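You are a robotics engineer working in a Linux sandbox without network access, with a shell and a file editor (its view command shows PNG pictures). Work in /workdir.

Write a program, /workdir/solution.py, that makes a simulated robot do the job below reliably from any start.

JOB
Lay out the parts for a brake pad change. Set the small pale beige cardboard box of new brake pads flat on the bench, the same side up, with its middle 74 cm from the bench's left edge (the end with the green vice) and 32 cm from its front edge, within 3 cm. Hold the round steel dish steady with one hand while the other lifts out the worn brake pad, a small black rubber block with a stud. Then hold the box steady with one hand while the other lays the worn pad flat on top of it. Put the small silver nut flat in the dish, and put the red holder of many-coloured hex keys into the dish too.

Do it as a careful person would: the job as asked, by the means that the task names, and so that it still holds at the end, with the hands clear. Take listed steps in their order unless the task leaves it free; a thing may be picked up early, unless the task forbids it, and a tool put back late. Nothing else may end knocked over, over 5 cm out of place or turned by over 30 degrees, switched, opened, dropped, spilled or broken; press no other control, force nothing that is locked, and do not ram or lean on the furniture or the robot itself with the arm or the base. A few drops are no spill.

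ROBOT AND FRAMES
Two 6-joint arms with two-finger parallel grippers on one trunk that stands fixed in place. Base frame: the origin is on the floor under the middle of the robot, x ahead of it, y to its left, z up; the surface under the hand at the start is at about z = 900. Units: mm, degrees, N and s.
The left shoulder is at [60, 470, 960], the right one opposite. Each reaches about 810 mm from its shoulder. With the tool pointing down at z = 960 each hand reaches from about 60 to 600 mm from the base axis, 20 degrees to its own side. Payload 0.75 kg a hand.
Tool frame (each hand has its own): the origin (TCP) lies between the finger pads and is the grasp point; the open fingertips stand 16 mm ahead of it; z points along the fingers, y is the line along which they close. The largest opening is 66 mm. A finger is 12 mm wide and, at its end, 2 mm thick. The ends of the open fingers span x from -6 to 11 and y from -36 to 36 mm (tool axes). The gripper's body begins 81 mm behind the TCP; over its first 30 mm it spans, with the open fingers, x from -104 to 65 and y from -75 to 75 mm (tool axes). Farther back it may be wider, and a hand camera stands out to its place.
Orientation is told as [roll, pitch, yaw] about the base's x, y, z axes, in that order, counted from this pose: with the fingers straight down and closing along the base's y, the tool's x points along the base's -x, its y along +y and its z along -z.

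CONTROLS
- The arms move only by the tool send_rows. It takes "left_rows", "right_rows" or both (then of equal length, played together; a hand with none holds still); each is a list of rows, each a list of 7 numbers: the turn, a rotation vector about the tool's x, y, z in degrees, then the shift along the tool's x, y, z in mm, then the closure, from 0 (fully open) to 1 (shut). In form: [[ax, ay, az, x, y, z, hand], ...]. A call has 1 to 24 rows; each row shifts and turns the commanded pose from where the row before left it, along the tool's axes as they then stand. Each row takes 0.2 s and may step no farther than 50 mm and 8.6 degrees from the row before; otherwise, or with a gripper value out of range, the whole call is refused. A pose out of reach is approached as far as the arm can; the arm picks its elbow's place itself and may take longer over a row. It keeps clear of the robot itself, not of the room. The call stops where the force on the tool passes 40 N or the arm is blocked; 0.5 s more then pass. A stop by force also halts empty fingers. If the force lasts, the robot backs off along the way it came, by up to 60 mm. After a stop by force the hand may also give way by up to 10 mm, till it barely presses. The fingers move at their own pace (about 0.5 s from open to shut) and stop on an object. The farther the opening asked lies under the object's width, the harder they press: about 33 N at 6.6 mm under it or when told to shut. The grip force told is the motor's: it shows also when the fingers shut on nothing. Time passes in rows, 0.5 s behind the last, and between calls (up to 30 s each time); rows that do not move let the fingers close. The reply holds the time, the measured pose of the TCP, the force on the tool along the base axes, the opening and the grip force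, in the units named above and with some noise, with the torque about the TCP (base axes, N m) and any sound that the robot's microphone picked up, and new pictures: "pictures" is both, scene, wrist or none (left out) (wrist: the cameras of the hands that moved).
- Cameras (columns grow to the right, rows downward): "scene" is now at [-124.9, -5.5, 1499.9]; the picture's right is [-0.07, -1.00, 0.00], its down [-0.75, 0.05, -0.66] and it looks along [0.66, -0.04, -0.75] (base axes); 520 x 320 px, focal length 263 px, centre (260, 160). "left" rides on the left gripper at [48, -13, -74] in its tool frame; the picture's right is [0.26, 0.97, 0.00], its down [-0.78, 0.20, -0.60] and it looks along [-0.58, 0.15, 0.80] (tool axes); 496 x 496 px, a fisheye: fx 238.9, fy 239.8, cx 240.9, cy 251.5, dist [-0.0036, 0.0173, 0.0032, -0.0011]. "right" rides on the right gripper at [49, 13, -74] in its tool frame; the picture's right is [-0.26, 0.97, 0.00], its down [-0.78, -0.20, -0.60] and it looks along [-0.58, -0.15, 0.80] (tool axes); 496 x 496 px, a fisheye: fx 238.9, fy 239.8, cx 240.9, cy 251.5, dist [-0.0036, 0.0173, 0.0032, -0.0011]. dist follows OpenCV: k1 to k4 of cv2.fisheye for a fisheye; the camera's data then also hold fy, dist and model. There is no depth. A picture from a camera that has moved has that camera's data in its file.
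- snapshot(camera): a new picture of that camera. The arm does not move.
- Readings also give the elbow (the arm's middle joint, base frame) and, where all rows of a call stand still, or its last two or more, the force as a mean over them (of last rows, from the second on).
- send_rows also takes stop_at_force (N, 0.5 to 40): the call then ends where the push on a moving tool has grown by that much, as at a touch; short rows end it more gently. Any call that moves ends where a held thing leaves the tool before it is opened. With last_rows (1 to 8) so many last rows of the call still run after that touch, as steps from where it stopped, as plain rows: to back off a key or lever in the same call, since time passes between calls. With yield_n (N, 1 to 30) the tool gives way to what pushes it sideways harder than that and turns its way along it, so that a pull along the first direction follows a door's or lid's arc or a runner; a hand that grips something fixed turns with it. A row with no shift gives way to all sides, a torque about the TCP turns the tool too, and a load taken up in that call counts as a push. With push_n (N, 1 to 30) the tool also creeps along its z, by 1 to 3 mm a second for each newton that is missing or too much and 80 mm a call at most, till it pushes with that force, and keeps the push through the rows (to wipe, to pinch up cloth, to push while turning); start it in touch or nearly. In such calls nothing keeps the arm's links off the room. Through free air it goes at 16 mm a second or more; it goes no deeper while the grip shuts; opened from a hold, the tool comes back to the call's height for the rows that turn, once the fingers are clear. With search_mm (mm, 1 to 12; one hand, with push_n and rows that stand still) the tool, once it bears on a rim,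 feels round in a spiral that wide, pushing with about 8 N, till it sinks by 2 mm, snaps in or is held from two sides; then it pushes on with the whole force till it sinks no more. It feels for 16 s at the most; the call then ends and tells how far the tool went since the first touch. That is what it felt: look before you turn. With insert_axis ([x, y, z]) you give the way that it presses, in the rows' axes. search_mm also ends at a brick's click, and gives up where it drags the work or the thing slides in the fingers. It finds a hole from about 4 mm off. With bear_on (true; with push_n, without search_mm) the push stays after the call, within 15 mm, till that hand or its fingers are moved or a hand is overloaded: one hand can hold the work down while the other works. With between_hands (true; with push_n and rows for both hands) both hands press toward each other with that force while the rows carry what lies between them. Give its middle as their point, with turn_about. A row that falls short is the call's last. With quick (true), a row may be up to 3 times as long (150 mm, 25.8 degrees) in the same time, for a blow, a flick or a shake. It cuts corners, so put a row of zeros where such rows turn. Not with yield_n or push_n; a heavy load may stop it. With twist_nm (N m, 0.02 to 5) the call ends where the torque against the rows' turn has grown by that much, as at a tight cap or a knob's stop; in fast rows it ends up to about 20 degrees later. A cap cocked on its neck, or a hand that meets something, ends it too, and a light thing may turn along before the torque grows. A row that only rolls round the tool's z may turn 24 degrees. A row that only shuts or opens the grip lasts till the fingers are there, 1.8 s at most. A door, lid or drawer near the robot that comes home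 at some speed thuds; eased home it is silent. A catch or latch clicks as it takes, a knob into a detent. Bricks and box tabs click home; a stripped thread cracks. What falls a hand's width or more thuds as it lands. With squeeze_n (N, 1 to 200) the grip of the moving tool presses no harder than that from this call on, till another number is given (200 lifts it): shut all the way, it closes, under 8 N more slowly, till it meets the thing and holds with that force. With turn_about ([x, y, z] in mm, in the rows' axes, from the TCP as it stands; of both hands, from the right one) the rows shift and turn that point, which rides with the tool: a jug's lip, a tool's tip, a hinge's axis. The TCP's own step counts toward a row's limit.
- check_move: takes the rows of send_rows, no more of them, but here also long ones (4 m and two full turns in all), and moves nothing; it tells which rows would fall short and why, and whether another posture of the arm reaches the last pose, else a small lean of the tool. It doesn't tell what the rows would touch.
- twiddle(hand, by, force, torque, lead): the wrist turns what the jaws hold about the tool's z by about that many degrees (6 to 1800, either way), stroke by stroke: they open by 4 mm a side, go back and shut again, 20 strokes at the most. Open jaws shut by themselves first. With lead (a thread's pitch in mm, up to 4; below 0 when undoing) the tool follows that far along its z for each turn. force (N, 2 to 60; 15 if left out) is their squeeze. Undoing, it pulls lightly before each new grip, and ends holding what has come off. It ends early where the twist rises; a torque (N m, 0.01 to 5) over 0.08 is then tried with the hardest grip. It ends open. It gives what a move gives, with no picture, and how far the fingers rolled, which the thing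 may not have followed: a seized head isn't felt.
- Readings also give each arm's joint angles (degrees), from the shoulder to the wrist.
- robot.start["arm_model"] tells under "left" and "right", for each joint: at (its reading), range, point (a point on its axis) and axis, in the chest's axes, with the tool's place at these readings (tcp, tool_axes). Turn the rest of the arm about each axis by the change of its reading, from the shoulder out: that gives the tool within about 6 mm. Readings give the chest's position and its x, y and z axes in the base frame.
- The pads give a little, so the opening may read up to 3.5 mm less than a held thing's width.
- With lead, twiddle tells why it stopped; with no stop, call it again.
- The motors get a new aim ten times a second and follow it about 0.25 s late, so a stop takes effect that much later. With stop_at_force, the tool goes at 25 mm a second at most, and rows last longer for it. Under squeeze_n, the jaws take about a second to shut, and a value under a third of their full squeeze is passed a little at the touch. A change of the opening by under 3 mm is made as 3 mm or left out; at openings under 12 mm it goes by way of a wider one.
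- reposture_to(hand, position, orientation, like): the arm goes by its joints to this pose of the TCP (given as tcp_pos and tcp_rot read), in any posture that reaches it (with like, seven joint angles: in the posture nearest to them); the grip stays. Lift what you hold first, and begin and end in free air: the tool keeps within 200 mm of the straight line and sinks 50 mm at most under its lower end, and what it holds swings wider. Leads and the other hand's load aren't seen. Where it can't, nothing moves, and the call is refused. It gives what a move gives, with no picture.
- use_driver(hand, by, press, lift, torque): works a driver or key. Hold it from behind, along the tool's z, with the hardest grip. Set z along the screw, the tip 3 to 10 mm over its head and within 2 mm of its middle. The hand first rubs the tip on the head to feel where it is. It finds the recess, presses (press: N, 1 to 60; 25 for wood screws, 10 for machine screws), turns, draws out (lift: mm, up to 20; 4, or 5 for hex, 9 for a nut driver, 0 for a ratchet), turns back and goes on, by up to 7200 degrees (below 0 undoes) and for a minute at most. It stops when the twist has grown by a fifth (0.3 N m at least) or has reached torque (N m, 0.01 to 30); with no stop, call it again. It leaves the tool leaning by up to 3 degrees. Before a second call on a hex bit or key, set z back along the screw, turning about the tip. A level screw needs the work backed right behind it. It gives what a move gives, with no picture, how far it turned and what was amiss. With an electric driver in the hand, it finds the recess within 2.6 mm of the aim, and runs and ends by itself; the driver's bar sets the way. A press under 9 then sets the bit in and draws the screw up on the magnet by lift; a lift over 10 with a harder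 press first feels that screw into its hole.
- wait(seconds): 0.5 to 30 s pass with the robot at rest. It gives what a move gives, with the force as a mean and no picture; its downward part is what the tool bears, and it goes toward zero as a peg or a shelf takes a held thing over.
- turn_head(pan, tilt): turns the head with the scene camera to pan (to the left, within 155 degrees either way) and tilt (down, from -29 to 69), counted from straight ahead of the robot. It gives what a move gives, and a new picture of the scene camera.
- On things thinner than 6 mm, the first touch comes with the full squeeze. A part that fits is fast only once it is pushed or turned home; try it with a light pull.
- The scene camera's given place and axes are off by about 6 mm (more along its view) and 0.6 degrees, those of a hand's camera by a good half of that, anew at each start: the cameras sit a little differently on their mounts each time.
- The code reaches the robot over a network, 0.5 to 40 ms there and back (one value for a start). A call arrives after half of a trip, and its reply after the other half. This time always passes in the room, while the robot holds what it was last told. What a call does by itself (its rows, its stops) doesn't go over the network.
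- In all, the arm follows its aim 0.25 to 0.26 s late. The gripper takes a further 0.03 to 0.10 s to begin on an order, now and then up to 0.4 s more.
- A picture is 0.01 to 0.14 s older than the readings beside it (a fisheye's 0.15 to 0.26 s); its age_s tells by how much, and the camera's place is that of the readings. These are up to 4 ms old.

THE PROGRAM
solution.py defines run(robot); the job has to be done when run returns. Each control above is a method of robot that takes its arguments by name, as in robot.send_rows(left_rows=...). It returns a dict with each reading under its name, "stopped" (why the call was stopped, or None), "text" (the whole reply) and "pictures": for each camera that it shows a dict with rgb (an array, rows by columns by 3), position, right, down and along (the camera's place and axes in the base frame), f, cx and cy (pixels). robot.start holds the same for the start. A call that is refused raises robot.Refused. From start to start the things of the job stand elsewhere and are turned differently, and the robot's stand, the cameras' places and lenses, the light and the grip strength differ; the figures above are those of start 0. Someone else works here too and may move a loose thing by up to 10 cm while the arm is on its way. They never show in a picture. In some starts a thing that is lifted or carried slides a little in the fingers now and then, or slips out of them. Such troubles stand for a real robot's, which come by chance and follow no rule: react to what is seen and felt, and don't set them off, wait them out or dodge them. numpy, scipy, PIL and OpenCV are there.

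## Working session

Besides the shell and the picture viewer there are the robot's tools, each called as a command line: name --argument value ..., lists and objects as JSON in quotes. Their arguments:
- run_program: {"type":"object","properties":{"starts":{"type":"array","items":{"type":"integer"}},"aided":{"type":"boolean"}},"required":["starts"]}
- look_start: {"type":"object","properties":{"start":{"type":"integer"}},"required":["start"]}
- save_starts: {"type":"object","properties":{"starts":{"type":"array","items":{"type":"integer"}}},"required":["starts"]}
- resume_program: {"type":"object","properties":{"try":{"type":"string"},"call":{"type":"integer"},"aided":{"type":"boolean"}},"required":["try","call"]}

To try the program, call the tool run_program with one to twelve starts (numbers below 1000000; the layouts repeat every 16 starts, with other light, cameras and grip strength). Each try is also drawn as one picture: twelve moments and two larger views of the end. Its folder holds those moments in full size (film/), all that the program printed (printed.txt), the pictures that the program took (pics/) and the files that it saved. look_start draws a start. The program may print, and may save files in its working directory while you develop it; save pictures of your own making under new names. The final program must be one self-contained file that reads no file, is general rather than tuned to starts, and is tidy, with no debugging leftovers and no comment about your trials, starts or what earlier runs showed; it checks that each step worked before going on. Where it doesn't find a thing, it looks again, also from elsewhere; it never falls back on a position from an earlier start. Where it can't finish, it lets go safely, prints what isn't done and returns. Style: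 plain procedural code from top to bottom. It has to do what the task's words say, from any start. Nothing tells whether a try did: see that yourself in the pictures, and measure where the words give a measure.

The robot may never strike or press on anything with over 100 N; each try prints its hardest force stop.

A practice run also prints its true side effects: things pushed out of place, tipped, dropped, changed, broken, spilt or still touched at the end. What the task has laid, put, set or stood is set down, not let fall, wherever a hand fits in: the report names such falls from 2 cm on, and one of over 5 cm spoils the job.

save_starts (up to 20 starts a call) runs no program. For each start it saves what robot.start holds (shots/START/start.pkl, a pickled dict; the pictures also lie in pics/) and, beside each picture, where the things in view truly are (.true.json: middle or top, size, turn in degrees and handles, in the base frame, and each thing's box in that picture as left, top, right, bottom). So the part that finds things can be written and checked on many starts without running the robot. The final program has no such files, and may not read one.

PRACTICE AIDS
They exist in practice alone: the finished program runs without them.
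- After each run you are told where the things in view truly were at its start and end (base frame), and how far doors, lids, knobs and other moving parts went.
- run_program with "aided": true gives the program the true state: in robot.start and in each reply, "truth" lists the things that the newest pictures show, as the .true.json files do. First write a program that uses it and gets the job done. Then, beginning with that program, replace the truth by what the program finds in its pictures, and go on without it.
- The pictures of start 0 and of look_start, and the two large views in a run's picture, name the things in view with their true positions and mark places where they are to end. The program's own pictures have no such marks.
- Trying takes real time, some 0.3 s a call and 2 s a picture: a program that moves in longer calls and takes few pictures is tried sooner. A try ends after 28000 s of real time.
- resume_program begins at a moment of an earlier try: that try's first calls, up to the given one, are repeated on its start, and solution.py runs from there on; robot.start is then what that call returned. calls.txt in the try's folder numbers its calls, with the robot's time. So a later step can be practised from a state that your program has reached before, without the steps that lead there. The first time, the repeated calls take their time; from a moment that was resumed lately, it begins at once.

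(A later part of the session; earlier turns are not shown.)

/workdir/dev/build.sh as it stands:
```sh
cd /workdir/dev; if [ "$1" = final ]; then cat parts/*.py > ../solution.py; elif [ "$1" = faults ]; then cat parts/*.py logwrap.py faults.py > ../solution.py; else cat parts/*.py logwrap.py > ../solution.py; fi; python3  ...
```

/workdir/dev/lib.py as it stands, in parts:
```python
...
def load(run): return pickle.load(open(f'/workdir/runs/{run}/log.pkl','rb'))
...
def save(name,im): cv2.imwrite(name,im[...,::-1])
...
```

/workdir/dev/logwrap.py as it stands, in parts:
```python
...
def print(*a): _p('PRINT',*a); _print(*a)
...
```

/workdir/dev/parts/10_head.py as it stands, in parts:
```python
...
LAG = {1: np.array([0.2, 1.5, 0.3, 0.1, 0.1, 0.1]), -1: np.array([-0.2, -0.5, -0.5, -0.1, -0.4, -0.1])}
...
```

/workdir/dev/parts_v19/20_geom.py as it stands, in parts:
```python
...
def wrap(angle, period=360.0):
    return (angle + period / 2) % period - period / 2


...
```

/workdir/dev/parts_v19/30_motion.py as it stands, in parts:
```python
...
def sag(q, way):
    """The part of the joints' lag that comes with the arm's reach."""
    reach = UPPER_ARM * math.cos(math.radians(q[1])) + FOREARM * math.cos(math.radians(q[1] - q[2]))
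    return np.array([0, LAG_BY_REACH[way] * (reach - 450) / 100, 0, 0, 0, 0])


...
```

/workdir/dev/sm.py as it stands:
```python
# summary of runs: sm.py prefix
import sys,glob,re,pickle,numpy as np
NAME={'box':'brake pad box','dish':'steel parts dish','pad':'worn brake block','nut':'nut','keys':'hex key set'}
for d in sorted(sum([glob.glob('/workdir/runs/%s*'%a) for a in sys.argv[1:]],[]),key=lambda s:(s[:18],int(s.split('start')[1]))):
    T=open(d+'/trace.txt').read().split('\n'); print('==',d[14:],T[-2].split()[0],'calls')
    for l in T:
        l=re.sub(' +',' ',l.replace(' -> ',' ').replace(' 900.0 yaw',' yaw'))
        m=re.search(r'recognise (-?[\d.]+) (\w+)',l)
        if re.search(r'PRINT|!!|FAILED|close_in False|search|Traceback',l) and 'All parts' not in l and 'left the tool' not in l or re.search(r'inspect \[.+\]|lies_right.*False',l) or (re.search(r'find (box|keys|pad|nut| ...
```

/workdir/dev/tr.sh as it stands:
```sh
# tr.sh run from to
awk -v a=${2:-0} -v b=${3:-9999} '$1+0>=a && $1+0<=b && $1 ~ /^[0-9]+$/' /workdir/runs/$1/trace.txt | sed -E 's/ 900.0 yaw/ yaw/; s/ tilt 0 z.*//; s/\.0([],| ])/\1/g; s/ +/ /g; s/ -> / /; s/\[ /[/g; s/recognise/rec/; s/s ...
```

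run_program --starts '[108,104]' --aided true

```text
start 108: the program ran to its end; ended at 367 s after 180 calls; force stops 0; side effects: none; picture: runs/021_start108/film.png
truly, at the start (base frame, mm): brake pad box middle [424.0, 170.0, 916.0], turned -90.0 degrees; service bench top top [680.0, -100.0, 900.0], turned -90.0 degrees; steel parts dish middle [420.0, -20.0, 921.0], turned -90.0 degrees; worn brake block middle [430.0, -20.0, 919.0], turned -90.0 degrees; nut middle [487.0, 228.0, 904.0], turned 117.0 degrees; hex key set middle [502.0, -175.0, 914.0], turned -116.0 degrees; sponge middle [350.0, -500.0, 916.0]
truly, at the end (base frame, mm): brake pad box middle [558.0, 53.0, 916.0], turned -80.0 degrees; service bench top top [680.0, -100.0, 900.0], turned -90.0 degrees; steel parts dish middle [423.0, -22.0, 921.0], turned -87.0 degrees; worn brake block middle [570.0, 37.0, 937.0], turned -115.0 degrees; nut middle [446.0, -55.0, 918.0], turned 83.0 degrees; hex key set middle [424.0, -20.0, 928.0], turned -170.0 degrees; sponge middle [350.0, -500.0, 916.0]; bolt middle [350.0, -600.0, 909.0], turned -90.0 degrees; inflator chuck middle [577.0, -386.0, 911.0], turned 90.0 degrees; small sprocket middle [580.0, 430.0, 901.0], turned -90.0 degrees; axle nut spanner middle [573.0, -514.0, 903.0], turned -28.0 degrees; gauge zero key middle [675.0, -427.0, 1087.0], slid to -0.0 (shut 0.0, open 2.0); large sprocket middle [600.0, 540.0, 901.0], turned -90.0 degrees; inflator hose middle [655.0, -285.0, 907.0]; bearing block middle [690.0, 540.0, 928.0], turned -90.0 degrees; chain guard plate middle [570.0, -741.0, 906.0], turned -90.0 degrees
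truly, parts that move: gauge zero key slides from 0 (shut) to 2 (open) mm: -0 at the start, -0 to -0 on the way, -0 at the end; vice jaw slides from 0 (shut) to 70 (open) mm: 44 at the start, 44 to 44 on the way, 44 at the end; cleaner time dial turns from -50 (shut) to 50 (open) degrees: -50 at the start, -50 to -50 on the way, -50 at the end; cleaner start key slides from 0 (shut) to 2 (open) mm: -0 at the start, -0 to -0 on the way, -0 at the end; inflator start key slides from 0 (shut) to 2 (open) mm: -0 at the start, -0 to -0 on the way, -0 at the end; inflator plus key slides from 0 (shut) to 2 (open) mm: -0 at the start, -0 to -0 on the way, -0 at the end; inflator minus key slides from 0 (shut) to 2 (open) mm: -0 at the start, -0 to -0 on the way, -0 at the end; spare drill battery release button slides from 0 (shut) to 3 (open) mm: -0 at the start, -0 to -0 on the way, -0 at the end
All parts are laid out.

start 104: the program ran to its end; ended at 391 s after 200 calls; force stops 3, the hardest at 40 N; side effects: none; picture: runs/021_start104/film.png
truly, at the start (base frame, mm): brake pad box middle [482.0, 218.0, 916.0], turned -90.0 degrees; service bench top top [680.0, -200.0, 900.0], turned -90.0 degrees; steel parts dish middle [420.0, -120.0, 921.0], turned -90.0 degrees; worn brake block middle [430.0, -120.0, 919.0], turned -90.0 degrees; nut middle [382.0, 19.0, 904.0], turned 32.0 degrees; hex key set middle [543.0, -199.0, 914.0], turned -99.0 degrees; small sprocket middle [580.0, 330.0, 901.0], turned -90.0 degrees
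truly, at the end (base frame, mm): brake pad box middle [554.0, -38.0, 916.0], turned -63.0 degrees; service bench top top [680.0, -200.0, 900.0], turned -90.0 degrees; steel parts dish middle [417.0, -120.0, 921.0], turned -92.0 degrees; worn brake block middle [573.0, -56.0, 937.0], turned -106.0 degrees; hex key set middle [543.0, -199.0, 914.0], turned -99.0 degrees; inflator hose middle [655.0, -385.0, 907.0]; tyre lever middle [771.0, -190.0, 905.0], turned -15.0 degrees; battery charger middle [787.0, -60.0, 924.0], turned -90.0 degrees; inflator chuck middle [577.0, -486.0, 911.0], turned 90.0 degrees; spare drill battery middle [812.0, -60.0, 969.0], turned -90.0 degrees; tyre inflator middle [830.0, -336.0, 978.0], turned -90.0 degrees; measuring cup middle [740.0, 80.0, 925.0], turned -90.0 degrees; large sprocket middle [600.0, 440.0, 901.0], turned -90.0 degrees; small sprocket middle [580.0, 330.0, 901.0], turned -90.0 degrees; axle nut spanner middle [573.0, -614.0, 903.0], turned -28.0 degrees; cleaning fluid bottle middle [870.0, 65.0, 973.0], turned -90.0 degrees
truly, parts that move: vice jaw slides from 0 (shut) to 70 (open) mm: 44 at the start, 44 to 44 on the way, 44 at the end; vice handle turns from 0 (shut) to 6300 (open) degrees: 3960 at the start, 3960 to 3960 on the way, 3960 at the end; cleaner start key slides from 0 (shut) to 2 (open) mm: -0 at the start, -0 to -0 on the way, -0 at the end; cleaner time dial turns from -50 (shut) to 50 (open) degrees: -50 at the start, -50 to -50 on the way, -50 at the end; inflator plus key slides from 0 (shut) to 2 (open) mm: -0 at the start, -0 to -0 on the way, -0 at the end; inflator minus key slides from 0 (shut) to 2 (open) mm: -0 at the start, -0 to -0 on the way, -0 at the end; gauge zero key slides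 from 0 (shut) to 2 (open) mm: -0 at the start, -0 to -0 on the way, -0 at the end; inflator start key slides from 0 (shut) to 2 (open) mm: -0 at the start, -0 to -0 on the way, -0 at the end
CAPPED
```

```bash
cd /workdir/runs/020_start108; python3 - <<'EOF'
import glob,json
fs=sorted([f for f in glob.glob('pics/*.png') if 'scene' not in f and '000_' not in f],key=lambda f:int(f[5:].split('_')[0]))
sn=[l.split() for l in open('calls.txt') if 'snapshot' in l]
print(len(fs),len(sn))
for f,s in list(zip(fs,sn))[7:34]:
    j=json.load(open(f[:-4]+'.json')); print(f[5:-4],s[:2],j['position'],j['along'])
EOF
sed -n 118,165p calls.txt | awk '{printf "%s:%s:%s  ",$1,$2,substr($4,1,4)}'; ls film
```

```text
335 335
037_left ['30', '82.9'] [406.4, 254.0, 1027.7] [0.1796, -0.9545, -0.2384]
040_left ['33', '86.6'] [406.2, 255.7, 1085.7] [0.1761, -0.9525, -0.2486]
044_left ['36', '91.1'] [408.1, 234.7, 1021.4] [0.1384, -0.9404, -0.3108]
050_left ['41', '98.2'] [408.1, 241.4, 982.6] [0.1315, -0.9429, -0.3059]
055_left ['45', '104.4'] [412.6, 253.5, 1016.4] [0.1088, -0.9438, -0.3123]
059_left ['48', '108.3'] [407.1, 258.7, 984.8] [0.1348, -0.9422, -0.3069]
075_left ['61', '131.7'] [525.7, 133.8, 970.1] [0.2804, -0.9042, -0.322]
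082_left ['67', '140.7'] [525.9, 135.4, 1007.6] [0.2792, -0.9081, -0.3121]
087_left ['71', '150.7'] [376.8, 75.1, 1080.7] [0.5307, -0.2119, -0.8206]
090_left ['74', '154.9'] [383.7, 70.8, 1033.1] [0.5389, -0.1707, -0.8249]
101_right ['83', '172.2'] [401.0, -125.4, 1034.4] [0.1646, 0.9144, -0.3698]
106_right ['87', '182.1'] [453.1, -114.1, 1041.2] [-0.1598, 0.9093, -0.3843]
109_right ['90', '185.5'] [451.3, -115.1, 1103.6] [-0.1621, 0.9088, -0.3844]
114_right ['94', '193.9'] [454.3, -117.1, 990.3] [-0.1215, 0.9154, -0.3838]
130_left ['108', '222.4'] [523.9, 182.9, 1002.0] [0.3288, -0.9234, -0.1983]
133_left ['111', '226.0'] [516.7, 178.5, 974.2] [0.2821, -0.9351, -0.2144]
138_left ['115', '234.2'] [498.6, 67.5, 1014.2] [0.2819, -0.9077, -0.3109]
144_left ['121', '242.3'] [502.1, 62.6, 990.8] [0.3166, -0.9013, -0.2955]
160_left ['135', '268.5'] [500.8, 109.0, 1003.7] [0.3419, -0.9314, -0.1246]
166_left ['140', '275.5'] [516.6, 106.1, 962.9] [0.2395, -0.9625, -0.1275]
181_left ['154', '301.7'] [539.1, 116.2, 995.8] [0.006, -0.9915, -0.1306]
190_left ['162', '313.2'] [535.7, 103.3, 960.3] [0.0832, -0.9854, -0.1489]
204_left ['175', '338.1'] [518.7, 94.3, 1017.5] [0.2855, -0.9116, -0.2957]
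209_left ['180', '345.1'] [531.1, 102.5, 979.9] [0.1881, -0.9414, -0.2799]
222_left ['191', '366.3'] [540.8, 108.3, 996.9] [0.1725, -0.9779, -0.118]
226_left ['195', '371.8'] [546.1, 103.6, 965.5] [0.1233, -0.9835, -0.1326]
237_left ['205', '388.2'] [541.7, 105.3, 1003.3] [0.1184, -0.9838, -0.1341]
118:239.8:send  119:241.3:send  120:242.3:wait  121:242.3:snap  122:245.1:send  123:246.6:send  124:248.1:send  125:249.6:send  126:251.1:send  127:252.7:send  128:254.2:send  129:255.0:send  130:260.9:send  131:262.2:send  132:264.9:send  133:267.5:send  134:268.5:wait  135:268.5:snap  136:271.4:send  137:273.0:send  138:274.5:send  139:275.5:wait  140:275.5:snap  141:278.2:send  142:279.9:send  143:281.4:send  144:282.9:send  145:284.4:send  146:286.0:send  147:287.7:send  148:288.4:send  149:294.3:send  150:295.6:send  151:298.3:send  152:300.7:send  153:301.7:wait  154:301.7:snap  155:304.6:send  156:306.1:send  157:307.6:send  158:309.2:send  159:310.7:send  160:312.2:send  161:313.2:wait  162:313.2:snap  163:315.5:send  164:317.2:send  165:318.7:send  00_0s.png
01_43s.png
02_168s.png
03_275s.png
04_542s.png
05_835s.png
06_1151s.png
07_1417s.png
08_1938s.png
09_2385s.png
10_3098s.png
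11_3383s.png
```

```bash
cd /workdir; cat > solution.py <<'EOF'
def run(robot):
    r = robot.wait(seconds=0.5)
    for h in ("left", "right"):
        print(h, r[h + "_tcp_pos"], r[h + "_tcp_rot"], r[h + "_width"], r[h + "_contact_force"])
    seen = {}
    for c in ("scene", "left", "right"):
        for t in robot.snapshot(camera=c).get("truth", []):
            seen[t["name"]] = t
    for n in ("brake pad box", "steel parts dish", "worn brake block"):
        t = seen.get(n)
        print(n, t and (t["centre"], t["yaw"], t.get("tilt")))
EOF
cd runs/020_start108; python3 - <<'EOF'
from PIL import Image,ImageDraw
fs=['138_left','144_left','160_left','166_left','181_left','190_left','204_left','209_left']
M=Image.new('RGB',(4*372,2*372))
for i,f in enumerate(fs):
    im=Image.open('pics/'+f+'.png').convert('RGB').resize((372,372)); ImageDraw.Draw(im).text((4,4),f,fill=(255,255,0)); M.paste(im,(i%4*372,i//4*372))
M.save('/tmp/m.png')
EOF
```

```text
(no output)
```

View /tmp/m.png

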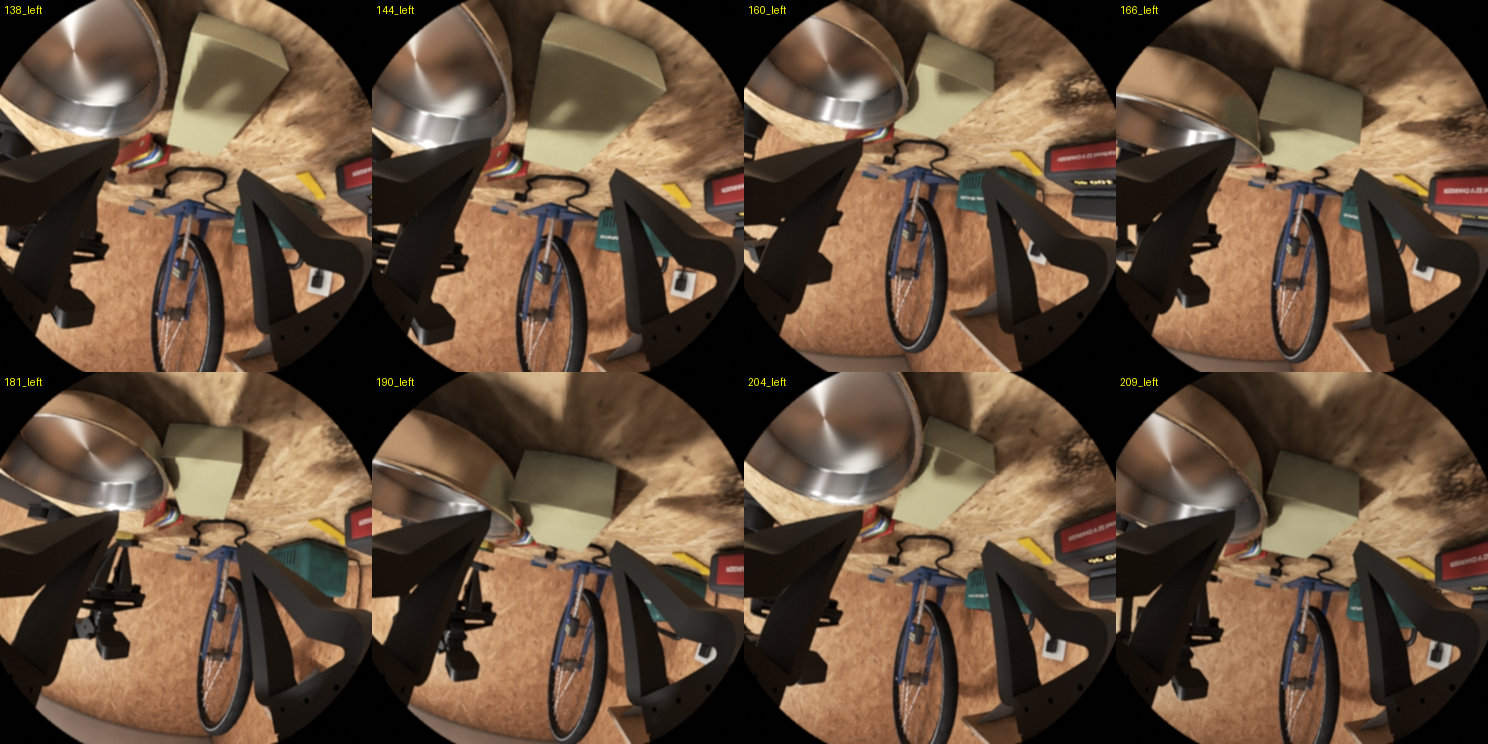

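resume_program --try "020_start108" --call 128 --aided true

```text
start 108: the program ran to its end; ended at 255 s after 4 calls; force stops 0; side effects: worn pad is still touched; picture: runs/022_start108/film.png
truly, at the start (base frame, mm): brake pad box middle [424.0, 170.0, 916.0], turned -90.0 degrees; service bench top top [680.0, -100.0, 900.0], turned -90.0 degrees; steel parts dish middle [420.0, -20.0, 921.0], turned -90.0 degrees; worn brake block middle [430.0, -20.0, 919.0], turned -90.0 degrees; nut middle [487.0, 228.0, 904.0], turned 117.0 degrees; hex key set middle [502.0, -175.0, 914.0], turned -116.0 degrees; sponge middle [350.0, -500.0, 916.0]
truly, at the end (base frame, mm): brake pad box middle [549.0, -25.0, 916.0], turned -83.0 degrees; service bench top top [680.0, -100.0, 900.0], turned -90.0 degrees; steel parts dish middle [451.0, -16.0, 921.0], turned -88.0 degrees; worn brake block middle [473.0, -139.0, 968.0], turned -130.0 degrees; hex key set middle [502.0, -175.0, 914.0], turned -116.0 degrees; tyre lever middle [771.0, -90.0, 905.0], turned -15.0 degrees; battery charger middle [788.0, 40.0, 924.0], turned -90.0 degrees; inflator hose middle [655.0, -285.0, 907.0]; spare drill battery middle [812.0, 40.0, 969.0], turned -90.0 degrees; inflator chuck middle [577.0, -386.0, 911.0], turned 90.0 degrees; tyre inflator middle [830.0, -236.0, 978.0], turned -90.0 degrees; inflator start key middle [793.0, -278.0, 1008.0], slid to -0.0 (shut 0.0, open 2.0); cleaner time dial middle [733.0, 300.0, 943.0], turned to -50.0 degrees (shut -50.0, open 50.0); gauge zero key middle [675.0, -427.0, 1087.0], slid to -0.0 (shut 0.0, open 2.0); cleaning fluid bottle middle [870.0, 165.0, 973.0], turned -90.0 degrees; cleaning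 fluid bottle cap middle [870.0, 165.0, 1041.0], turned -90.0 degrees
truly, parts that move: gauge zero key slides from 0 (shut) to 2 (open) mm: -0 at the start, -0 to -0 on the way, -0 at the end; vice jaw slides from 0 (shut) to 70 (open) mm: 44 at the start, 44 to 44 on the way, 44 at the end; cleaner start key slides from 0 (shut) to 2 (open) mm: -0 at the start, -0 to -0 on the way, -0 at the end; cleaner time dial turns from -50 (shut) to 50 (open) degrees: -50 at the start, -50 to -50 on the way, -50 at the end; inflator start key slides from 0 (shut) to 2 (open) mm: -0 at the start, -0 to -0 on the way, -0 at the end
left [537.9, -23.0, 927.2] [4.0, -37.1, -82.0] 65.9 [25.0, -21.5, 1.2]
right [450.7, -149.1, 981.4] [1.0, -31.8, 48.3] 11.0 [2.8, 2.1, -1.4]
brake pad box ([549.0, -25.0, 916.0], -83.0, 0)
steel parts dish ([451.0, -16.0, 921.0], -88.0, 0)
worn brake block ([473.0, -139.0, 968.0], -130.0, 1)
```

resume_program --try "020_start108" --call 115 --aided true

```text
start 108: the program ran to its end; ended at 235 s after 4 calls; force stops 0; side effects: worn pad is still touched; picture: runs/023_start108/film.png
truly, at the start (base frame, mm): brake pad box middle [424.0, 170.0, 916.0], turned -90.0 degrees; service bench top top [680.0, -100.0, 900.0], turned -90.0 degrees; steel parts dish middle [420.0, -20.0, 921.0], turned -90.0 degrees; worn brake block middle [430.0, -20.0, 919.0], turned -90.0 degrees; nut middle [487.0, 228.0, 904.0], turned 117.0 degrees; hex key set middle [502.0, -175.0, 914.0], turned -116.0 degrees; sponge middle [350.0, -500.0, 916.0]
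truly, at the end (base frame, mm): brake pad box middle [541.0, -24.0, 916.0], turned -81.0 degrees; service bench top top [680.0, -100.0, 900.0], turned -90.0 degrees; steel parts dish middle [433.0, -19.0, 921.0], turned -77.0 degrees; worn brake block middle [473.0, -139.0, 966.0], turned -130.0 degrees; hex key set middle [502.0, -175.0, 914.0], turned -116.0 degrees; inflator hose middle [655.0, -285.0, 907.0]; tyre lever middle [771.0, -90.0, 905.0], turned -15.0 degrees; battery charger middle [788.0, 40.0, 924.0], turned -90.0 degrees; inflator chuck middle [577.0, -386.0, 911.0], turned 90.0 degrees; spare drill battery middle [812.0, 40.0, 969.0], turned -90.0 degrees; measuring cup middle [740.0, 180.0, 925.0], turned -90.0 degrees; inflator plus key middle [793.0, -230.0, 1008.0], slid to -0.0 (shut 0.0, open 2.0); inflator start key middle [793.0, -278.0, 1008.0], slid to -0.0 (shut 0.0, open 2.0); cleaner time dial middle [733.0, 300.0, 943.0], turned to -50.0 degrees (shut -50.0, open 50.0); tyre inflator middle [830.0, -236.0, 978.0], turned -90.0 degrees; cleaning fluid bottle middle [870.0, 165.0, 973.0], turned -90.0 degrees
truly, parts that move: gauge zero key slides from 0 (shut) to 2 (open) mm: -0 at the start, -0 to -0 on the way, -0 at the end; vice jaw slides from 0 (shut) to 70 (open) mm: 44 at the start, 44 to 44 on the way, 44 at the end; cleaner start key slides from 0 (shut) to 2 (open) mm: -0 at the start, -0 to -0 on the way, -0 at the end; cleaner time dial turns from -50 (shut) to 50 (open) degrees: -50 at the start, -50 to -50 on the way, -50 at the end; inflator plus key slides from 0 (shut) to 2 (open) mm: -0 at the start, -0 to -0 on the way, -0 at the end; inflator start key slides from 0 (shut) to 2 (open) mm: -0 at the start, -0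 to -0 on the way, -0 at the end
left [523.1, -13.1, 982.5] [1.0, -35.9, -82.7] 65.9 [-6.6, 4.9, 1.9]
right [450.7, -149.3, 978.9] [1.1, -31.5, 48.3] 11.0 [4.6, 3.2, -2.0]
brake pad box ([541.0, -24.0, 916.0], -81.0, 0)
steel parts dish ([433.0, -19.0, 921.0], -77.0, 0)
worn brake block ([473.0, -139.0, 966.0], -130.0, 1)
```

resume_program --try "020_start108" --call 104 --aided true

```text
start 108: the program ran to its end; ended at 217 s after 4 calls; force stops 0; side effects: worn pad is still touched; picture: runs/024_start108/film.png
truly, at the start (base frame, mm): brake pad box middle [424.0, 170.0, 916.0], turned -90.0 degrees; service bench top top [680.0, -100.0, 900.0], turned -90.0 degrees; steel parts dish middle [420.0, -20.0, 921.0], turned -90.0 degrees; worn brake block middle [430.0, -20.0, 919.0], turned -90.0 degrees; nut middle [487.0, 228.0, 904.0], turned 117.0 degrees; hex key set middle [502.0, -175.0, 914.0], turned -116.0 degrees; sponge middle [350.0, -500.0, 916.0]
truly, at the end (base frame, mm): brake pad box middle [555.0, 51.0, 916.0], turned -81.0 degrees; service bench top top [680.0, -100.0, 900.0], turned -90.0 degrees; steel parts dish middle [433.0, -19.0, 921.0], turned -77.0 degrees; worn brake block middle [472.0, -139.0, 962.0], turned -130.0 degrees; hex key set middle [502.0, -175.0, 914.0], turned -116.0 degrees; inflator hose middle [655.0, -285.0, 907.0]; inflator chuck middle [577.0, -386.0, 911.0], turned 90.0 degrees; tyre lever middle [771.0, -90.0, 905.0], turned -15.0 degrees; measuring cup middle [740.0, 180.0, 925.0], turned -90.0 degrees; inflator plus key middle [793.0, -230.0, 1008.0], slid to -0.0 (shut 0.0, open 2.0); inflator start key middle [793.0, -278.0, 1008.0], slid to -0.0 (shut 0.0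, open 2.0); battery charger middle [788.0, 40.0, 924.0], turned -90.0 degrees; sponge middle [350.0, -500.0, 916.0]; spare drill battery middle [812.0, 40.0, 969.0], turned -90.0 degrees; tyre inflator middle [830.0, -236.0, 978.0], turned -90.0 degrees; axle nut spanner middle [573.0, -514.0, 903.0], turned -28.0 degrees
truly, parts that move: gauge zero key slides from 0 (shut) to 2 (open) mm: -0 at the start, -0 to -0 on the way, -0 at the end; vice jaw slides from 0 (shut) to 70 (open) mm: 44 at the start, 44 to 44 on the way, 44 at the end; cleaner start key slides from 0 (shut) to 2 (open) mm: -0 at the start, -0 to -0 on the way, -0 at the end; cleaner time dial turns from -50 (shut) to 50 (open) degrees: -50 at the start, -50 to -50 on the way, -50 at the end; inflator plus key slides from 0 (shut) to 2 (open) mm: -0 at the start, -0 to -0 on the way, -0 at the end; inflator start key slides from 0 (shut) to 2 (open) mm: -0 at the start, -0 to -0 on the way, -0 at the end
left [425.2, 52.1, 989.1] [-23.0, 2.5, 0.0] 34.0 [2.2, -1.9, -8.1]
right [450.5, -149.0, 975.7] [1.3, -31.2, 48.6] 11.0 [11.6, 6.8, -1.0]
brake pad box ([555.0, 51.0, 916.0], -81.0, 0)
steel parts dish ([433.0, -19.0, 921.0], -77.0, 0)
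worn brake block ([472.0, -139.0, 962.0], -130.0, 2)
```

resume_program --try "020_start108" --call 83 --aided true

```text
start 108: the program ran to its end; ended at 173 s after 4 calls; force stops 0; side effects: parts dish is still touched; picture: runs/025_start108/film.png
truly, at the start (base frame, mm): brake pad box middle [424.0, 170.0, 916.0], turned -90.0 degrees; service bench top top [680.0, -100.0, 900.0], turned -90.0 degrees; steel parts dish middle [420.0, -20.0, 921.0], turned -90.0 degrees; worn brake block middle [430.0, -20.0, 919.0], turned -90.0 degrees; nut middle [487.0, 228.0, 904.0], turned 117.0 degrees; hex key set middle [502.0, -175.0, 914.0], turned -116.0 degrees; sponge middle [350.0, -500.0, 916.0]
truly, at the end (base frame, mm): brake pad box middle [555.0, 51.0, 916.0], turned -81.0 degrees; service bench top top [680.0, -100.0, 900.0], turned -90.0 degrees; steel parts dish middle [433.0, -19.0, 922.0], turned -77.0 degrees; worn brake block middle [447.0, -16.0, 920.0], turned -71.0 degrees; nut middle [487.0, 228.0, 904.0], turned 117.0 degrees; hex key set middle [502.0, -175.0, 914.0], turned -116.0 degrees; measuring cup middle [740.0, 180.0, 925.0], turned -90.0 degrees; inflator hose middle [655.0, -285.0, 907.0]; battery charger middle [788.0, 40.0, 924.0], turned -90.0 degrees; tyre lever middle [771.0, -90.0, 905.0], turned -15.0 degrees; spare drill battery middle [812.0, 40.0, 969.0], turned -90.0 degrees; inflator chuck middle [577.0, -386.0, 911.0], turned 90.0 degrees; spare drill battery release button middle [812.0, -6.0, 970.0], slid to -0.0 (shut 0.0, open 3.0); cleaner time dial middle [733.0, 300.0, 943.0], turned to -50.0 degrees (shut -50.0, open 50.0); small sprocket middle [580.0, 430.0, 901.0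], turned -90.0 degrees; inflator start key middle [793.0, -278.0, 1008.0], slid to -0.0 (shut 0.0, open 2.0)
truly, parts that move: gauge zero key slides from 0 (shut) to 2 (open) mm: -0 at the start, -0 to -0 on the way, -0 at the end; vice jaw slides from 0 (shut) to 70 (open) mm: 44 at the start, 44 to 44 on the way, 44 at the end; cleaner start key slides from 0 (shut) to 2 (open) mm: -0 at the start, -0 to -0 on the way, -0 at the end; cleaner time dial turns from -50 (shut) to 50 (open) degrees: -50 at the start, -50 to -50 on the way, -50 at the end; spare drill battery release button slides from 0 (shut) to 3 (open) mm: -0 at the start, -0 to -0 on the way, -0 at the end; inflator start key slides from 0 (shut) to 2 (open) mm: -0 at the start, -0 to -0 on the way, -0 at the end
left [424.3, 51.0, 932.9] [-23.0, 2.6, -0.4] 4.0 [3.6, -4.9, -0.2]
right [415.5, -45.0, 997.8] [-0.7, -32.1, 90.0] 30.0 [1.1, 0.5, 5.2]
brake pad box ([555.0, 51.0, 916.0], -81.0, 0)
steel parts dish ([433.0, -19.0, 922.0], -77.0, 2)
worn brake block ([447.0, -16.0, 920.0], -71.0, 2)
```

```bash
cd /workdir/dev; sh build.sh >/dev/null; python3 sm.py 021 | cut -c1-150; W=165 sh tr.sh 021_start104 128 200; cat m6.py d1.py | head -70
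```

```text
== 021_start104 200 calls
    35 find box [52. 41. 34.] None 
    38 close_in False (4s)
    63 !! STOP send_rows stopped in row 23 (left hand): the force on the tool passed its limit at 40 N (the readings are from af
    64 !! STOP send_rows stopped in row 3 (left hand): the force on the tool passed its limit at 40 N (the readings are from aft
    96 !! STOP send_rows stopped in row 12 (left hand): the force on the tool passed its limit at 40 N (the readings are from af
    117 settle FAILED 6 calls miss [-2. 1.9 -7.6] stretch 571 
    164 settle FAILED 6 calls miss [-0.8 -0.7 -6. ] stretch 565 
    164 close_in False 
    174 settle FAILED 6 calls miss [ 0.7 0.7 -6. ] stretch 564 
    174 close_in False 
    184 settle FAILED 6 calls miss [ 0.7 -0.1 -8.1] stretch 564 
    184 close_in False 
    194 settle FAILED 6 calls miss [-1.5 -0.8 -7.2] stretch 564 
    194 close_in False 
    200 PRINT CAPPED
== 021_start108 180 calls
    178 find nut [56. 56. 40.] None 
 128 open right 36: 35.9 force 0.1 
 130 look right off [-3.1 3.4 5.4] [-2. -1. -1.5] tip [377.7 26.8 961.1] 
 130 rec 0.96 nut 381.5 20.3 yaw 0 | true [382, 19] yaw 32.0
 132 settle 2 calls miss [-0.4 0.9 1.4] stretch 550 
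 134 look right off [-3.5 3.6 4.4] [-2. -1.1 -1.2] tip [380.6 21.3 922.3] 
 134 rec 0.90 nut 381.3 20.6 yaw 0 | true [382, 19] yaw 32.0
 136 settle 2 calls miss [-0.7 1. -1. ] stretch 545 
 137 drive touch miss [-0.7 1. 4. ] F [2.8, 6.6, 12.8] 
 138 open right 0: 15.3 force 30 
 138 set_down nut
 138 carry [396.9 -85.9 915.8] az 120 tilt 20 tw -240
 138 low_legs [(8, 18), (12, 58)] 
 139 settle 1 calls miss [-0.1 -0.1 -4.7] stretch 549 
 142 settle 2 calls miss [-0.1 0. -3.9] stretch 492 
 144 carry width 15.3 tip [396.5 -86. 957.2] 
 146 look right NL off [-3.5 3.6 4.4] [-2. -1.1 -1.2] tip [396.8 -85.9 957.3] 
 146 rec 0.44 no dish 417.4 -121.4 yaw 0 | true [419, -119] yaw -92.0
 146 find dish [44. 43. 41.] None 
 147 settle 1 calls miss [-0.6 -0.3 -1.2] stretch 529 
 148 settle 1 calls miss [-0.1 -0.1 -0.3] stretch 521 
 149 drive touch miss [0.9 -0.3 5.5] F [10, 3.7, 16.1] 
 150 open right 33: 33.2 force 0 
 151 relocate nut
 152 open right 66: 65.9 force 0.1 
 154 look right off [-0.4 2. 5.8] [0.9 -2.4 -1.8] tip [400.2 -83.6 969.3] 
 154 rec 0.96 nut 400 -87.4 914 yaw -0 | true [400, -88] yaw 120.0
 154 lies_right ('nut', True) 
 154 close_in keys right cost 8.1 [543.3 -208.2 909.8] az 82 tilt 10 tw 82 offset 8 open 58
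 156 open right 58: 58 force 0.1 
 158 look right off [0.4 -0.2 3. ] [0.2 -2.6 -2. ] tip [545.4 -209.7 972.2] 
 158 rec 0.84 keys 544.2 -199.6 yaw 81.3 | true [543, -199] yaw -99.0
 164 settle FAILED 6 calls miss [-0.8 -0.7 -6. ] stretch 565 
 164 close_in False 
 165 close_in keys right cost 8.1 [543. -207.6 909.8] az 81 tilt 10 tw 81 offset 8 open 58
 168 look right off [0.3 -0.1 2.5] [0.3 -2.7 -2.1] tip [546.1 -207.6 965. ] 
 168 rec 0.84 keys 544.2 -199.6 yaw 81.2 | true [543, -199] yaw -99.0
 174 settle FAILED 6 calls miss [0.7 0.7 -6. ] stretch 564 
 174 close_in False 
 175 close_in keys right cost 8.1 [542.9 -207.6 909.8] az 81 tilt 10 tw 81 offset 8 open 58
 178 look right off [0.4 -0.2 2.8] [0.2 -2.7 -2.1] tip [546.3 -207. 966.4] 
 178 rec 0.84 keys 544.3 -199.8 yaw 81.2 | true [543, -199] yaw -99.0
 184 settle FAILED 6 calls miss [0.7 -0.1 -8.1] stretch 564 
 184 close_in False 
 185 close_in keys right cost 8.1 [543.1 -207.7 909.8] az 81 tilt 10 tw 81 offset 8 open 58
 188 look right off [0.4 -0.2 2.6] [0.2 -2.7 -2.1] tip [546.4 -207. 965.2] 
 188 rec 0.84 keys 544.2 -199.6 yaw 81.1 | true [543, -199] yaw -99.0
 194 settle FAILED 6 calls miss [-1.5 -0.8 -7.2] stretch 564 
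 194 close_in False 
 195 close_in keys right cost 8.1 [543. -207.5 909.8] az 81 tilt 10 tw 81 offset 8 open 58
 198 look right off [0.5 -0.3 2.9] [0.2 -2.7 -2.1] tip [545.3 -205.8 966.4] 
 198 rec 0.85 keys 544.4 -199.8 yaw 81.3 | true [543, -199] yaw -99.0
 200 PRINT CAPPED
from d1 import *
w=world(12); w.goal=np.array([553,58,900.]); w.things.pop('pad')
w.hands['right'].grip=SimpleNamespace(kind='pad'); w.hands['right'].reading=hand_pose((467,-132,958),50,32); w.hands['right'].width=11
for r in (60,100):
  for a in range(0,360,30):
    p=w.goal+r*heading(a); w.things['box']=new_thing('box',*p,99)
    if clearance(w,apply(w.things['box'].pose,thing_points('box')),['box'])<3: print(r,a,'blocked'); continue
    q=plan_grip(w,'box'); G=w.things['box'].pose@q.grip; h=q.hand
    s='%d %d %s cost %.0f o%d %s'%(r,a,p[:2].round(),q.cost,q.offset,tip(h,G))
    if q.cost<260:
        b=w.things.pop('box'); put(h,q,G); h.load=q; c,T=plan_set_down(w,q,targets(w,'box')); s+=' > %.0f %s [%s]'%(c,tip(h,T),legs(w,h,T)); h.grip=h.load=None
    print(s)
from lib import *
import json,time,sys
NAME={'box':'brake pad box','dish':'steel parts dish','pad':'worn brake block','nut':'nut','keys':'hex key set'}
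def world(s):
    T={}
    for q in (s,s+16):
      for c in ('scene','left','right'):
        for t in json.load(open(f'../shots/{q}/pics/000_{c}.true.json'))['things']: T[t['name']]=t
    w=SimpleNamespace(hands={n:SimpleNamespace(name=n,grip=None,load=None,off_axes=np.eye(3),off_place=np.zeros(3)) for n in SIDE},things={},inward=np.array([1.,0,0]),front=250)
    d=T[NAME['dish']]['centre']
    for k in ('box','dish','nut','keys'): t=T[NAME[k]]; w.things[k]=new_thing(k,*t['centre'][:2],900.,0 if k in ROUND else t['yaw'])
    w.things['pad']=new_thing('pad',*d[:2],914.,-90); w.goal=np.array([555,60,900.])
    return w
def tip(h,T):
    z=T[:3,2]; return 'az%.0f t%.0f s%.0f'%(math.degrees(math.atan2(z[1],z[0])),math.degrees(math.acos(-z[2])),stretch(h.name,T))
def put(h,p,T): h.grip=p; h.reading=T; h.width=SIZE[p.kind][1] if p.kind!='dish' else 4
def legs(w,h,T):
    L=low_legs(w,h,T,0); h.reading=L[-1][-1]
    return ' '.join('%dx%d'%(len(l),round(apply(l[0],h.load.body)[:,2].min()-900)) for l in L)
def gap(A,oa,B,ob): return cKDTree(apply(A,gripper_points(oa))).query(apply(B,gripper_points(ob)))[0].min()
def do(w,k):
    out=[]; p=plan_grip(w,k); G=w.things[k].pose@p.grip; h=p.hand; L=w.hands['left']
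    out.append('| %s %s %.0f o%d/%d %s c%.0f'%(k,h.name[0],p.cost,p.offset,p.opening,tip(h,G),clearance(w,apply(G,gripper_points(p.opening)),[k])))
    if p.helper:
        H=w.things['dish'].pose@p.helper.grip; put(L,p.helper,H); out.append('hold %.0f %s tw%.0f gap %.0f'%(p.helper.cost,tip(L,H),joints('left',H)[5],gap(H,34,G,p.opening)))
    w.things.pop(k); put(h,p,G); h.load=p
    if k=='pad':
        W=waiting_pose(w,h); out.append('wait %s %s'%(apply(W,TIP)[:2].round(),legs(w,h,W))); L.grip=None
        q=plan_hold(w,'box',set_down_pose(w,p)); H=w.things['box'].pose@q.grip; put(L,q,H); out.append('hold %.0f %s'%(q.cost,tip(L,H)))
    c,T=plan_set_down(w,p,targets(w,k)); out.append('> %.0f %s [%s]'%(c,tip(h,T),legs(w,h,T)))
    if k=='pad': out.append('gap %.0f'%gap(H,50,T,28))
    Q=T@np.linalg.inv(p.grip); w.things[k]=new_thing(k,*Q[:2,3],ground(w,Q[:3,3]),bearing([0,0],Q[:2,0]))
    for x in w.hands.values(): x.grip=x.load=None
    return ' '.join(out)
if __name__=='__main__':
  for s in range(16):
    w=world(s); t0=time.time()
    print(s,*[do(w,k) for k in STEPS],round(time.time()-t0),flush=True)
```

```bash
cd /workdir/dev; python3 - <<'EOF'
import pickle,numpy as np
np.set_printoptions(suppress=True,linewidth=220,precision=2,floatmode='fixed')
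M=pickle.load(open('/workdir/runs/021_start104/moves.pkl','rb'))
from lib import *
for m in M:
    if m['hand']=='right' and (104<=m['call']<=120 or 154<=m['call']<=176):
        print(m['call'],'move',wrap(m['path'][-1]-m['q0'])[:5],'lag',wrap(m['c']-m['q'])[:5],'err',wrap(m['path'][-1]-m['q'])[:5],'miss',m['miss'].round(1),'up',m['lag'][1][1].round(2),'dn',m['lag'][-1][1].round(2),'sag',sag(m['q'],1)[1].round(2))
EOF
```

```text
109 move [  7.24 -38.71 -60.92   5.35  24.03] lag [ 0.16  1.41  1.17 -0.33 -0.82] err [-0.17  1.68  1.42 -0.01 -0.77] miss [ -0.40   2.60 -10.40] up 1.82 dn -0.42 sag 0.54
112 move [ 0.07  3.96  8.22  0.41 -6.10] lag [ 0.19  3.21  0.68 -0.50 -0.29] err [ 0.05  0.91  0.27 -0.17  0.13] miss [ 1.00  0.50 -7.90] up 1.82 dn 0.58 sag 0.49
113 move [ 0.05  0.91  0.27 -0.17  0.13] lag [ 0.24  3.55  0.88 -0.75 -0.29] err [ 0.05  0.91  0.30 -0.25  0.00] miss [ 0.50  0.60 -7.70] up 2.17 dn 0.58 sag 0.49
114 move [ 0.05  0.91  0.30 -0.25  0.00] lag [ 0.27  3.70  1.05 -0.99 -0.37] err [ 0.03  0.82  0.17 -0.24 -0.08] miss [-0.20  0.40 -7.70] up 2.4 dn 0.58 sag 0.49
115 move [ 0.03  0.82  0.17 -0.24 -0.08] lag [ 0.16  3.62  1.24 -0.59 -0.53] err [-0.12  0.75  0.19  0.39 -0.16] miss [-0.40 -0.10 -7.80] up 2.4 dn 0.58 sag 0.49
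116 move [-0.12  0.75  0.19  0.39 -0.16] lag [ 0.10  3.63  1.36 -0.31 -0.61] err [-0.15  0.75  0.16  0.12 -0.08] miss [-1.00  1.00 -7.60] up 2.4 dn 0.58 sag 0.49
117 move [-0.15  0.75  0.16  0.12 -0.08] lag [-0.05  3.50  1.00 -0.68 -0.48] err [-0.15  0.63 -0.20 -0.37  0.13] miss [-2.00  1.90 -7.60] up 2.4 dn 0.58 sag 0.49
118 move [-0.15  0.34  1.77  0.14 -1.91] lag [-0.09  2.25  1.57 -0.92 -0.85] err [ 0.11  0.27  1.27 -0.24 -0.45] miss [2.70 1.50 5.30] up 1.5 dn -0.5 sag 0.48
120 move [  0.00  -0.36 -11.19  -1.99   9.85] lag [-0.02  1.60  1.38 -0.71 -0.79] err [ 0.02  1.95  1.88 -0.61 -0.89] miss [ 0.90  3.10 -9.60] up 1.5 dn -0.5 sag 0.51
155 move [-15.35 -12.91 -25.70 -11.86  14.61] lag [-0.08  3.85  2.37 -0.88 -1.13] err [-0.04  1.05  1.31  0.09 -0.66] miss [ 1.60  0.80 -3.20] up 2.39 dn 0.79 sag 0.43
159 move [ 0.52  1.92  9.22 -0.53 -8.12] lag [ 0.29  3.56  0.90 -0.89 -0.29] err [-0.13  0.75 -0.24  0.03  0.58] miss [ 0.30  1.40 -8.40] up 2.4 dn 0.79 sag 0.42
160 move [-0.13  0.75 -0.24  0.03  0.58] lag [-0.24  3.59  0.72 -0.69 -0.45] err [-0.18  0.78  0.53  0.20 -0.40] miss [-0.40  0.90 -4.80] up 2.4 dn 0.79 sag 0.42
161 move [-0.18  0.78  0.53  0.20 -0.40] lag [-0.03  3.47  1.22 -0.79 -0.51] err [ 0.22  0.66  0.22 -0.10  0.02] miss [ 1.40 -1.20 -5.10] up 2.4 dn 0.79 sag 0.42
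162 move [ 0.22  0.66  0.22 -0.10  0.02] lag [ 0.23  3.46  1.34 -0.89 -0.50] err [-0.10  0.65  0.22 -0.10  0.01] miss [-0.10  1.50 -5.00] up 2.4 dn 0.79 sag 0.42
163 move [-0.10  0.65  0.22 -0.10  0.01] lag [-0.11  3.42  1.21 -0.97 -0.46] err [ 0.01  0.61  0.01 -0.08  0.04] miss [-0.10  0.20 -5.70] up 2.4 dn 0.79 sag 0.42
164 move [ 0.01  0.61  0.01 -0.08  0.04] lag [-0.07  3.41  1.16 -1.00 -0.63] err [ 0.04  0.60 -0.05 -0.02 -0.16] miss [-0.80 -0.70 -6.00] up 2.4 dn 0.79 sag 0.42
165 move [ -0.00  -1.61 -13.46   0.04  11.79] lag [-0.03  1.39  0.78 -0.89 -0.26] err [ 0.04  1.77  1.28  0.11 -0.36] miss [  3.00   0.60 -10.30] up 1.5 dn -0.5 sag 0.45
166 move [ 0.08  3.31  6.60  0.04 -4.93] lag [ 0.10  3.92  1.56 -0.81 -0.82] err [ 0.13  2.01  1.26  0.08 -0.42] miss [  3.10  -0.20 -12.60] up 1.5 dn 0.56 sag 0.44
169 move [ 0.13  2.60  9.14  0.07 -7.56] lag [ 0.12  3.69  1.15 -0.79 -0.35] err [-0.08  1.24  0.31  0.02  0.31] miss [  1.30   1.40 -10.20] up 2.04 dn 0.56 sag 0.43
170 move [-0.08  1.24  0.31  0.02  0.31] lag [ 0.03  3.80  1.11 -0.74  0.04] err [-0.09  1.14  0.08  0.06  0.16] miss [  0.00   0.80 -10.50] up 2.26 dn 0.56 sag 0.43
171 move [-0.09  1.14  0.08  0.06  0.16] lag [ 0.02  3.77  1.10 -0.84 -0.28] err [ 0.22  0.96 -0.01 -0.11 -0.32] miss [-0.60 -2.20 -9.20] up 2.4 dn 0.56 sag 0.43
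172 move [ 0.22  0.96 -0.01 -0.11 -0.32] lag [ 0.24  3.74  1.02 -0.90 -0.51] err [ 0.09  0.93 -0.08 -0.06 -0.04] miss [-0.50 -0.90 -9.40] up 2.4 dn 0.56 sag 0.43
173 move [ 0.09  0.93 -0.08 -0.06 -0.04] lag [ 0.26  3.63  0.85 -0.91 -0.50] err [ 0.01  0.82 -0.17 -0.00  0.01] miss [-0.80 -0.50 -8.80] up 2.4 dn 0.56 sag 0.42
174 move [ 0.01  0.82 -0.17 -0.00  0.01] lag [ 0.20  3.56  0.49 -0.85 -0.38] err [-0.06  0.75  0.22  0.06  0.12] miss [ 0.70  0.70 -6.00] up 2.4 dn 0.56 sag 0.42
175 move [ -0.00  -1.76 -13.75   0.04  11.92] lag [ 0.10  1.09  0.10 -0.67  0.21] err [-0.10  1.47  0.60  0.18  0.11] miss [  2.20   1.50 -11.00] up 1.5 dn -0.5 sag 0.45
176 move [-0.16  3.26  6.40  0.20 -4.27] lag [-0.09  3.95  1.71 -0.71 -0.79] err [ 0.11  2.04  1.41 -0.05 -0.39] miss [  3.30   0.70 -12.10] up 1.5 dn 0.38 sag 0.45
```

```bash
cd /workdir/dev; python3 - <<'EOF'
import pickle,numpy as np,glob
np.set_printoptions(suppress=True,linewidth=220,precision=1,floatmode='fixed')
from lib import *
rows=[]
for d in sorted(glob.glob('/workdir/runs/01[5-9]*')+glob.glob('/workdir/runs/021*')):
    try: M=pickle.load(open(d+'/moves.pkl','rb'))
    except Exception: continue
    for h in ('left','right'):
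        up=[[] for _ in range(6)]; dn=[[] for _ in range(6)]
        for m in M:
            if m['hand']!=h or m['touch'] or not m['ok']: continue
            mv=wrap(m['q']-m['q0']); lag=wrap(m['c']-m['q'])
            if len(m['path'])>1: continue
            for j in range(6):
                if mv[j]>0.15: up[j].append(lag[j]-sag(m['q'],1)[j])
                elif mv[j]<-0.15: dn[j].append(lag[j]-sag(m['q'],-1)[j])
        if min(map(len,up))>1 and min(map(len,dn))>1:
            rows.append((d[14:],h,np.array([np.median(u) for u in up]),np.array([np.median(u) for u in dn]),np.array([np.percentile(u,90) for u in up]),np.array([np.percentile(u,10) for u in dn])))
print(len(rows))
for k,n in ((2,'up med'),(3,'dn med'),(4,'up p90'),(5,'dn p10')):
    A=np.array([r[k] for r in rows]); print(n); print(np.percentile(A,[0,5,50,95,100],axis=0))
for r in sorted(rows,key=lambda r:-r[4][1])[:8]: print(*r[:5])
print(LAG)
EOF
```

```text
91
up med
[[-0.12  1.15 -0.10 -1.82 -0.58 -0.38]
 [-0.07  1.42  0.07 -0.97 -0.32 -0.05]
 [ 0.13  1.79  0.39 -0.09  0.00  0.22]
 [ 0.28  2.42  0.68  0.59  0.33  0.53]
 [ 0.39  3.18  1.08  0.77  0.55  0.58]]
dn med
[[-0.38 -0.91 -1.20 -1.22 -0.67 -0.74]
 [-0.24 -0.76 -0.80 -1.09 -0.58 -0.42]
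 [-0.10 -0.47 -0.39 -0.26 -0.37 -0.04]
 [ 0.04  0.14  0.08  0.31 -0.13  0.34]
 [ 0.08  0.49  2.38  0.43  0.07  0.68]]
up p90
[[-0.08  1.50  0.26 -1.21 -0.28  0.03]
 [ 0.02  1.60  0.40 -0.54 -0.09  0.24]
 [ 0.22  1.98  0.78  0.21  0.26  0.49]
 [ 0.39  2.64  1.44  0.92  0.60  0.79]
 [ 0.52  3.40  1.80  1.11  0.94  1.33]]
dn p10
[[-0.47 -1.32 -1.54 -1.93 -1.37 -1.02]
 [-0.34 -1.16 -1.21 -1.33 -1.16 -0.75]
 [-0.19 -0.68 -0.66 -0.52 -0.71 -0.31]
 [-0.03 -0.27 -0.36  0.02 -0.44  0.07]
 [ 0.02  0.05 -0.11  0.15 -0.27  0.26]]
021_start104 right [ 0.29  3.18  1.08 -0.65 -0.34  0.07] [ 0.02  0.49  0.54 -0.92 -0.49 -0.03] [ 0.38  3.40  1.34 -0.31 -0.18  0.72]
015_start10 left [ 0.10  1.97  0.57  0.65 -0.58  0.09] [-0.20 -0.40  0.08 -0.05 -0.67 -0.32] [ 0.21  3.04  1.10  0.69 -0.07  0.40]
015_start3 left [-0.01  2.53  0.26  0.32 -0.19  0.26] [-0.23 -0.37  0.14  0.23 -0.29 -0.09] [0.12 2.91 1.22 0.68 0.32 0.64]
018_start52 left [ 0.26  2.60  0.31 -1.26  0.07  0.58] [ 0.07  0.23 -0.35 -1.22 -0.30  0.68] [ 0.29  2.85  0.58 -1.03  0.30  1.06]
015_start11 left [ 0.15  2.54  0.18 -0.99  0.25  0.26] [ 0.02  0.31 -0.69 -1.21 -0.20  0.24] [ 0.30  2.65  0.78 -0.76  0.37  0.68]
016_start4 left [ 0.11  2.19  0.47  0.11 -0.23  0.20] [-0.07 -0.53  0.08 -0.08 -0.54  0.35] [0.18 2.62 1.79 0.41 0.19 0.47]
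019_start68 left [ 0.17  2.45  0.30 -0.99  0.11  0.56] [-0.01  0.11 -0.42 -1.20 -0.30  0.54] [ 0.24  2.59  1.00 -0.29  0.47  1.33]
017_start21 left [ 0.27  2.39  0.06 -0.95  0.20  0.50] [-0.20  0.17 -0.62 -1.13 -0.28  0.12] [ 0.30  2.51  0.26 -0.80  0.31  0.82]
{1: array([0.20, 1.50, 0.30, 0.10, 0.10, 0.10]), -1: array([-0.20, -0.50, -0.50, -0.10, -0.40, -0.10])}
```

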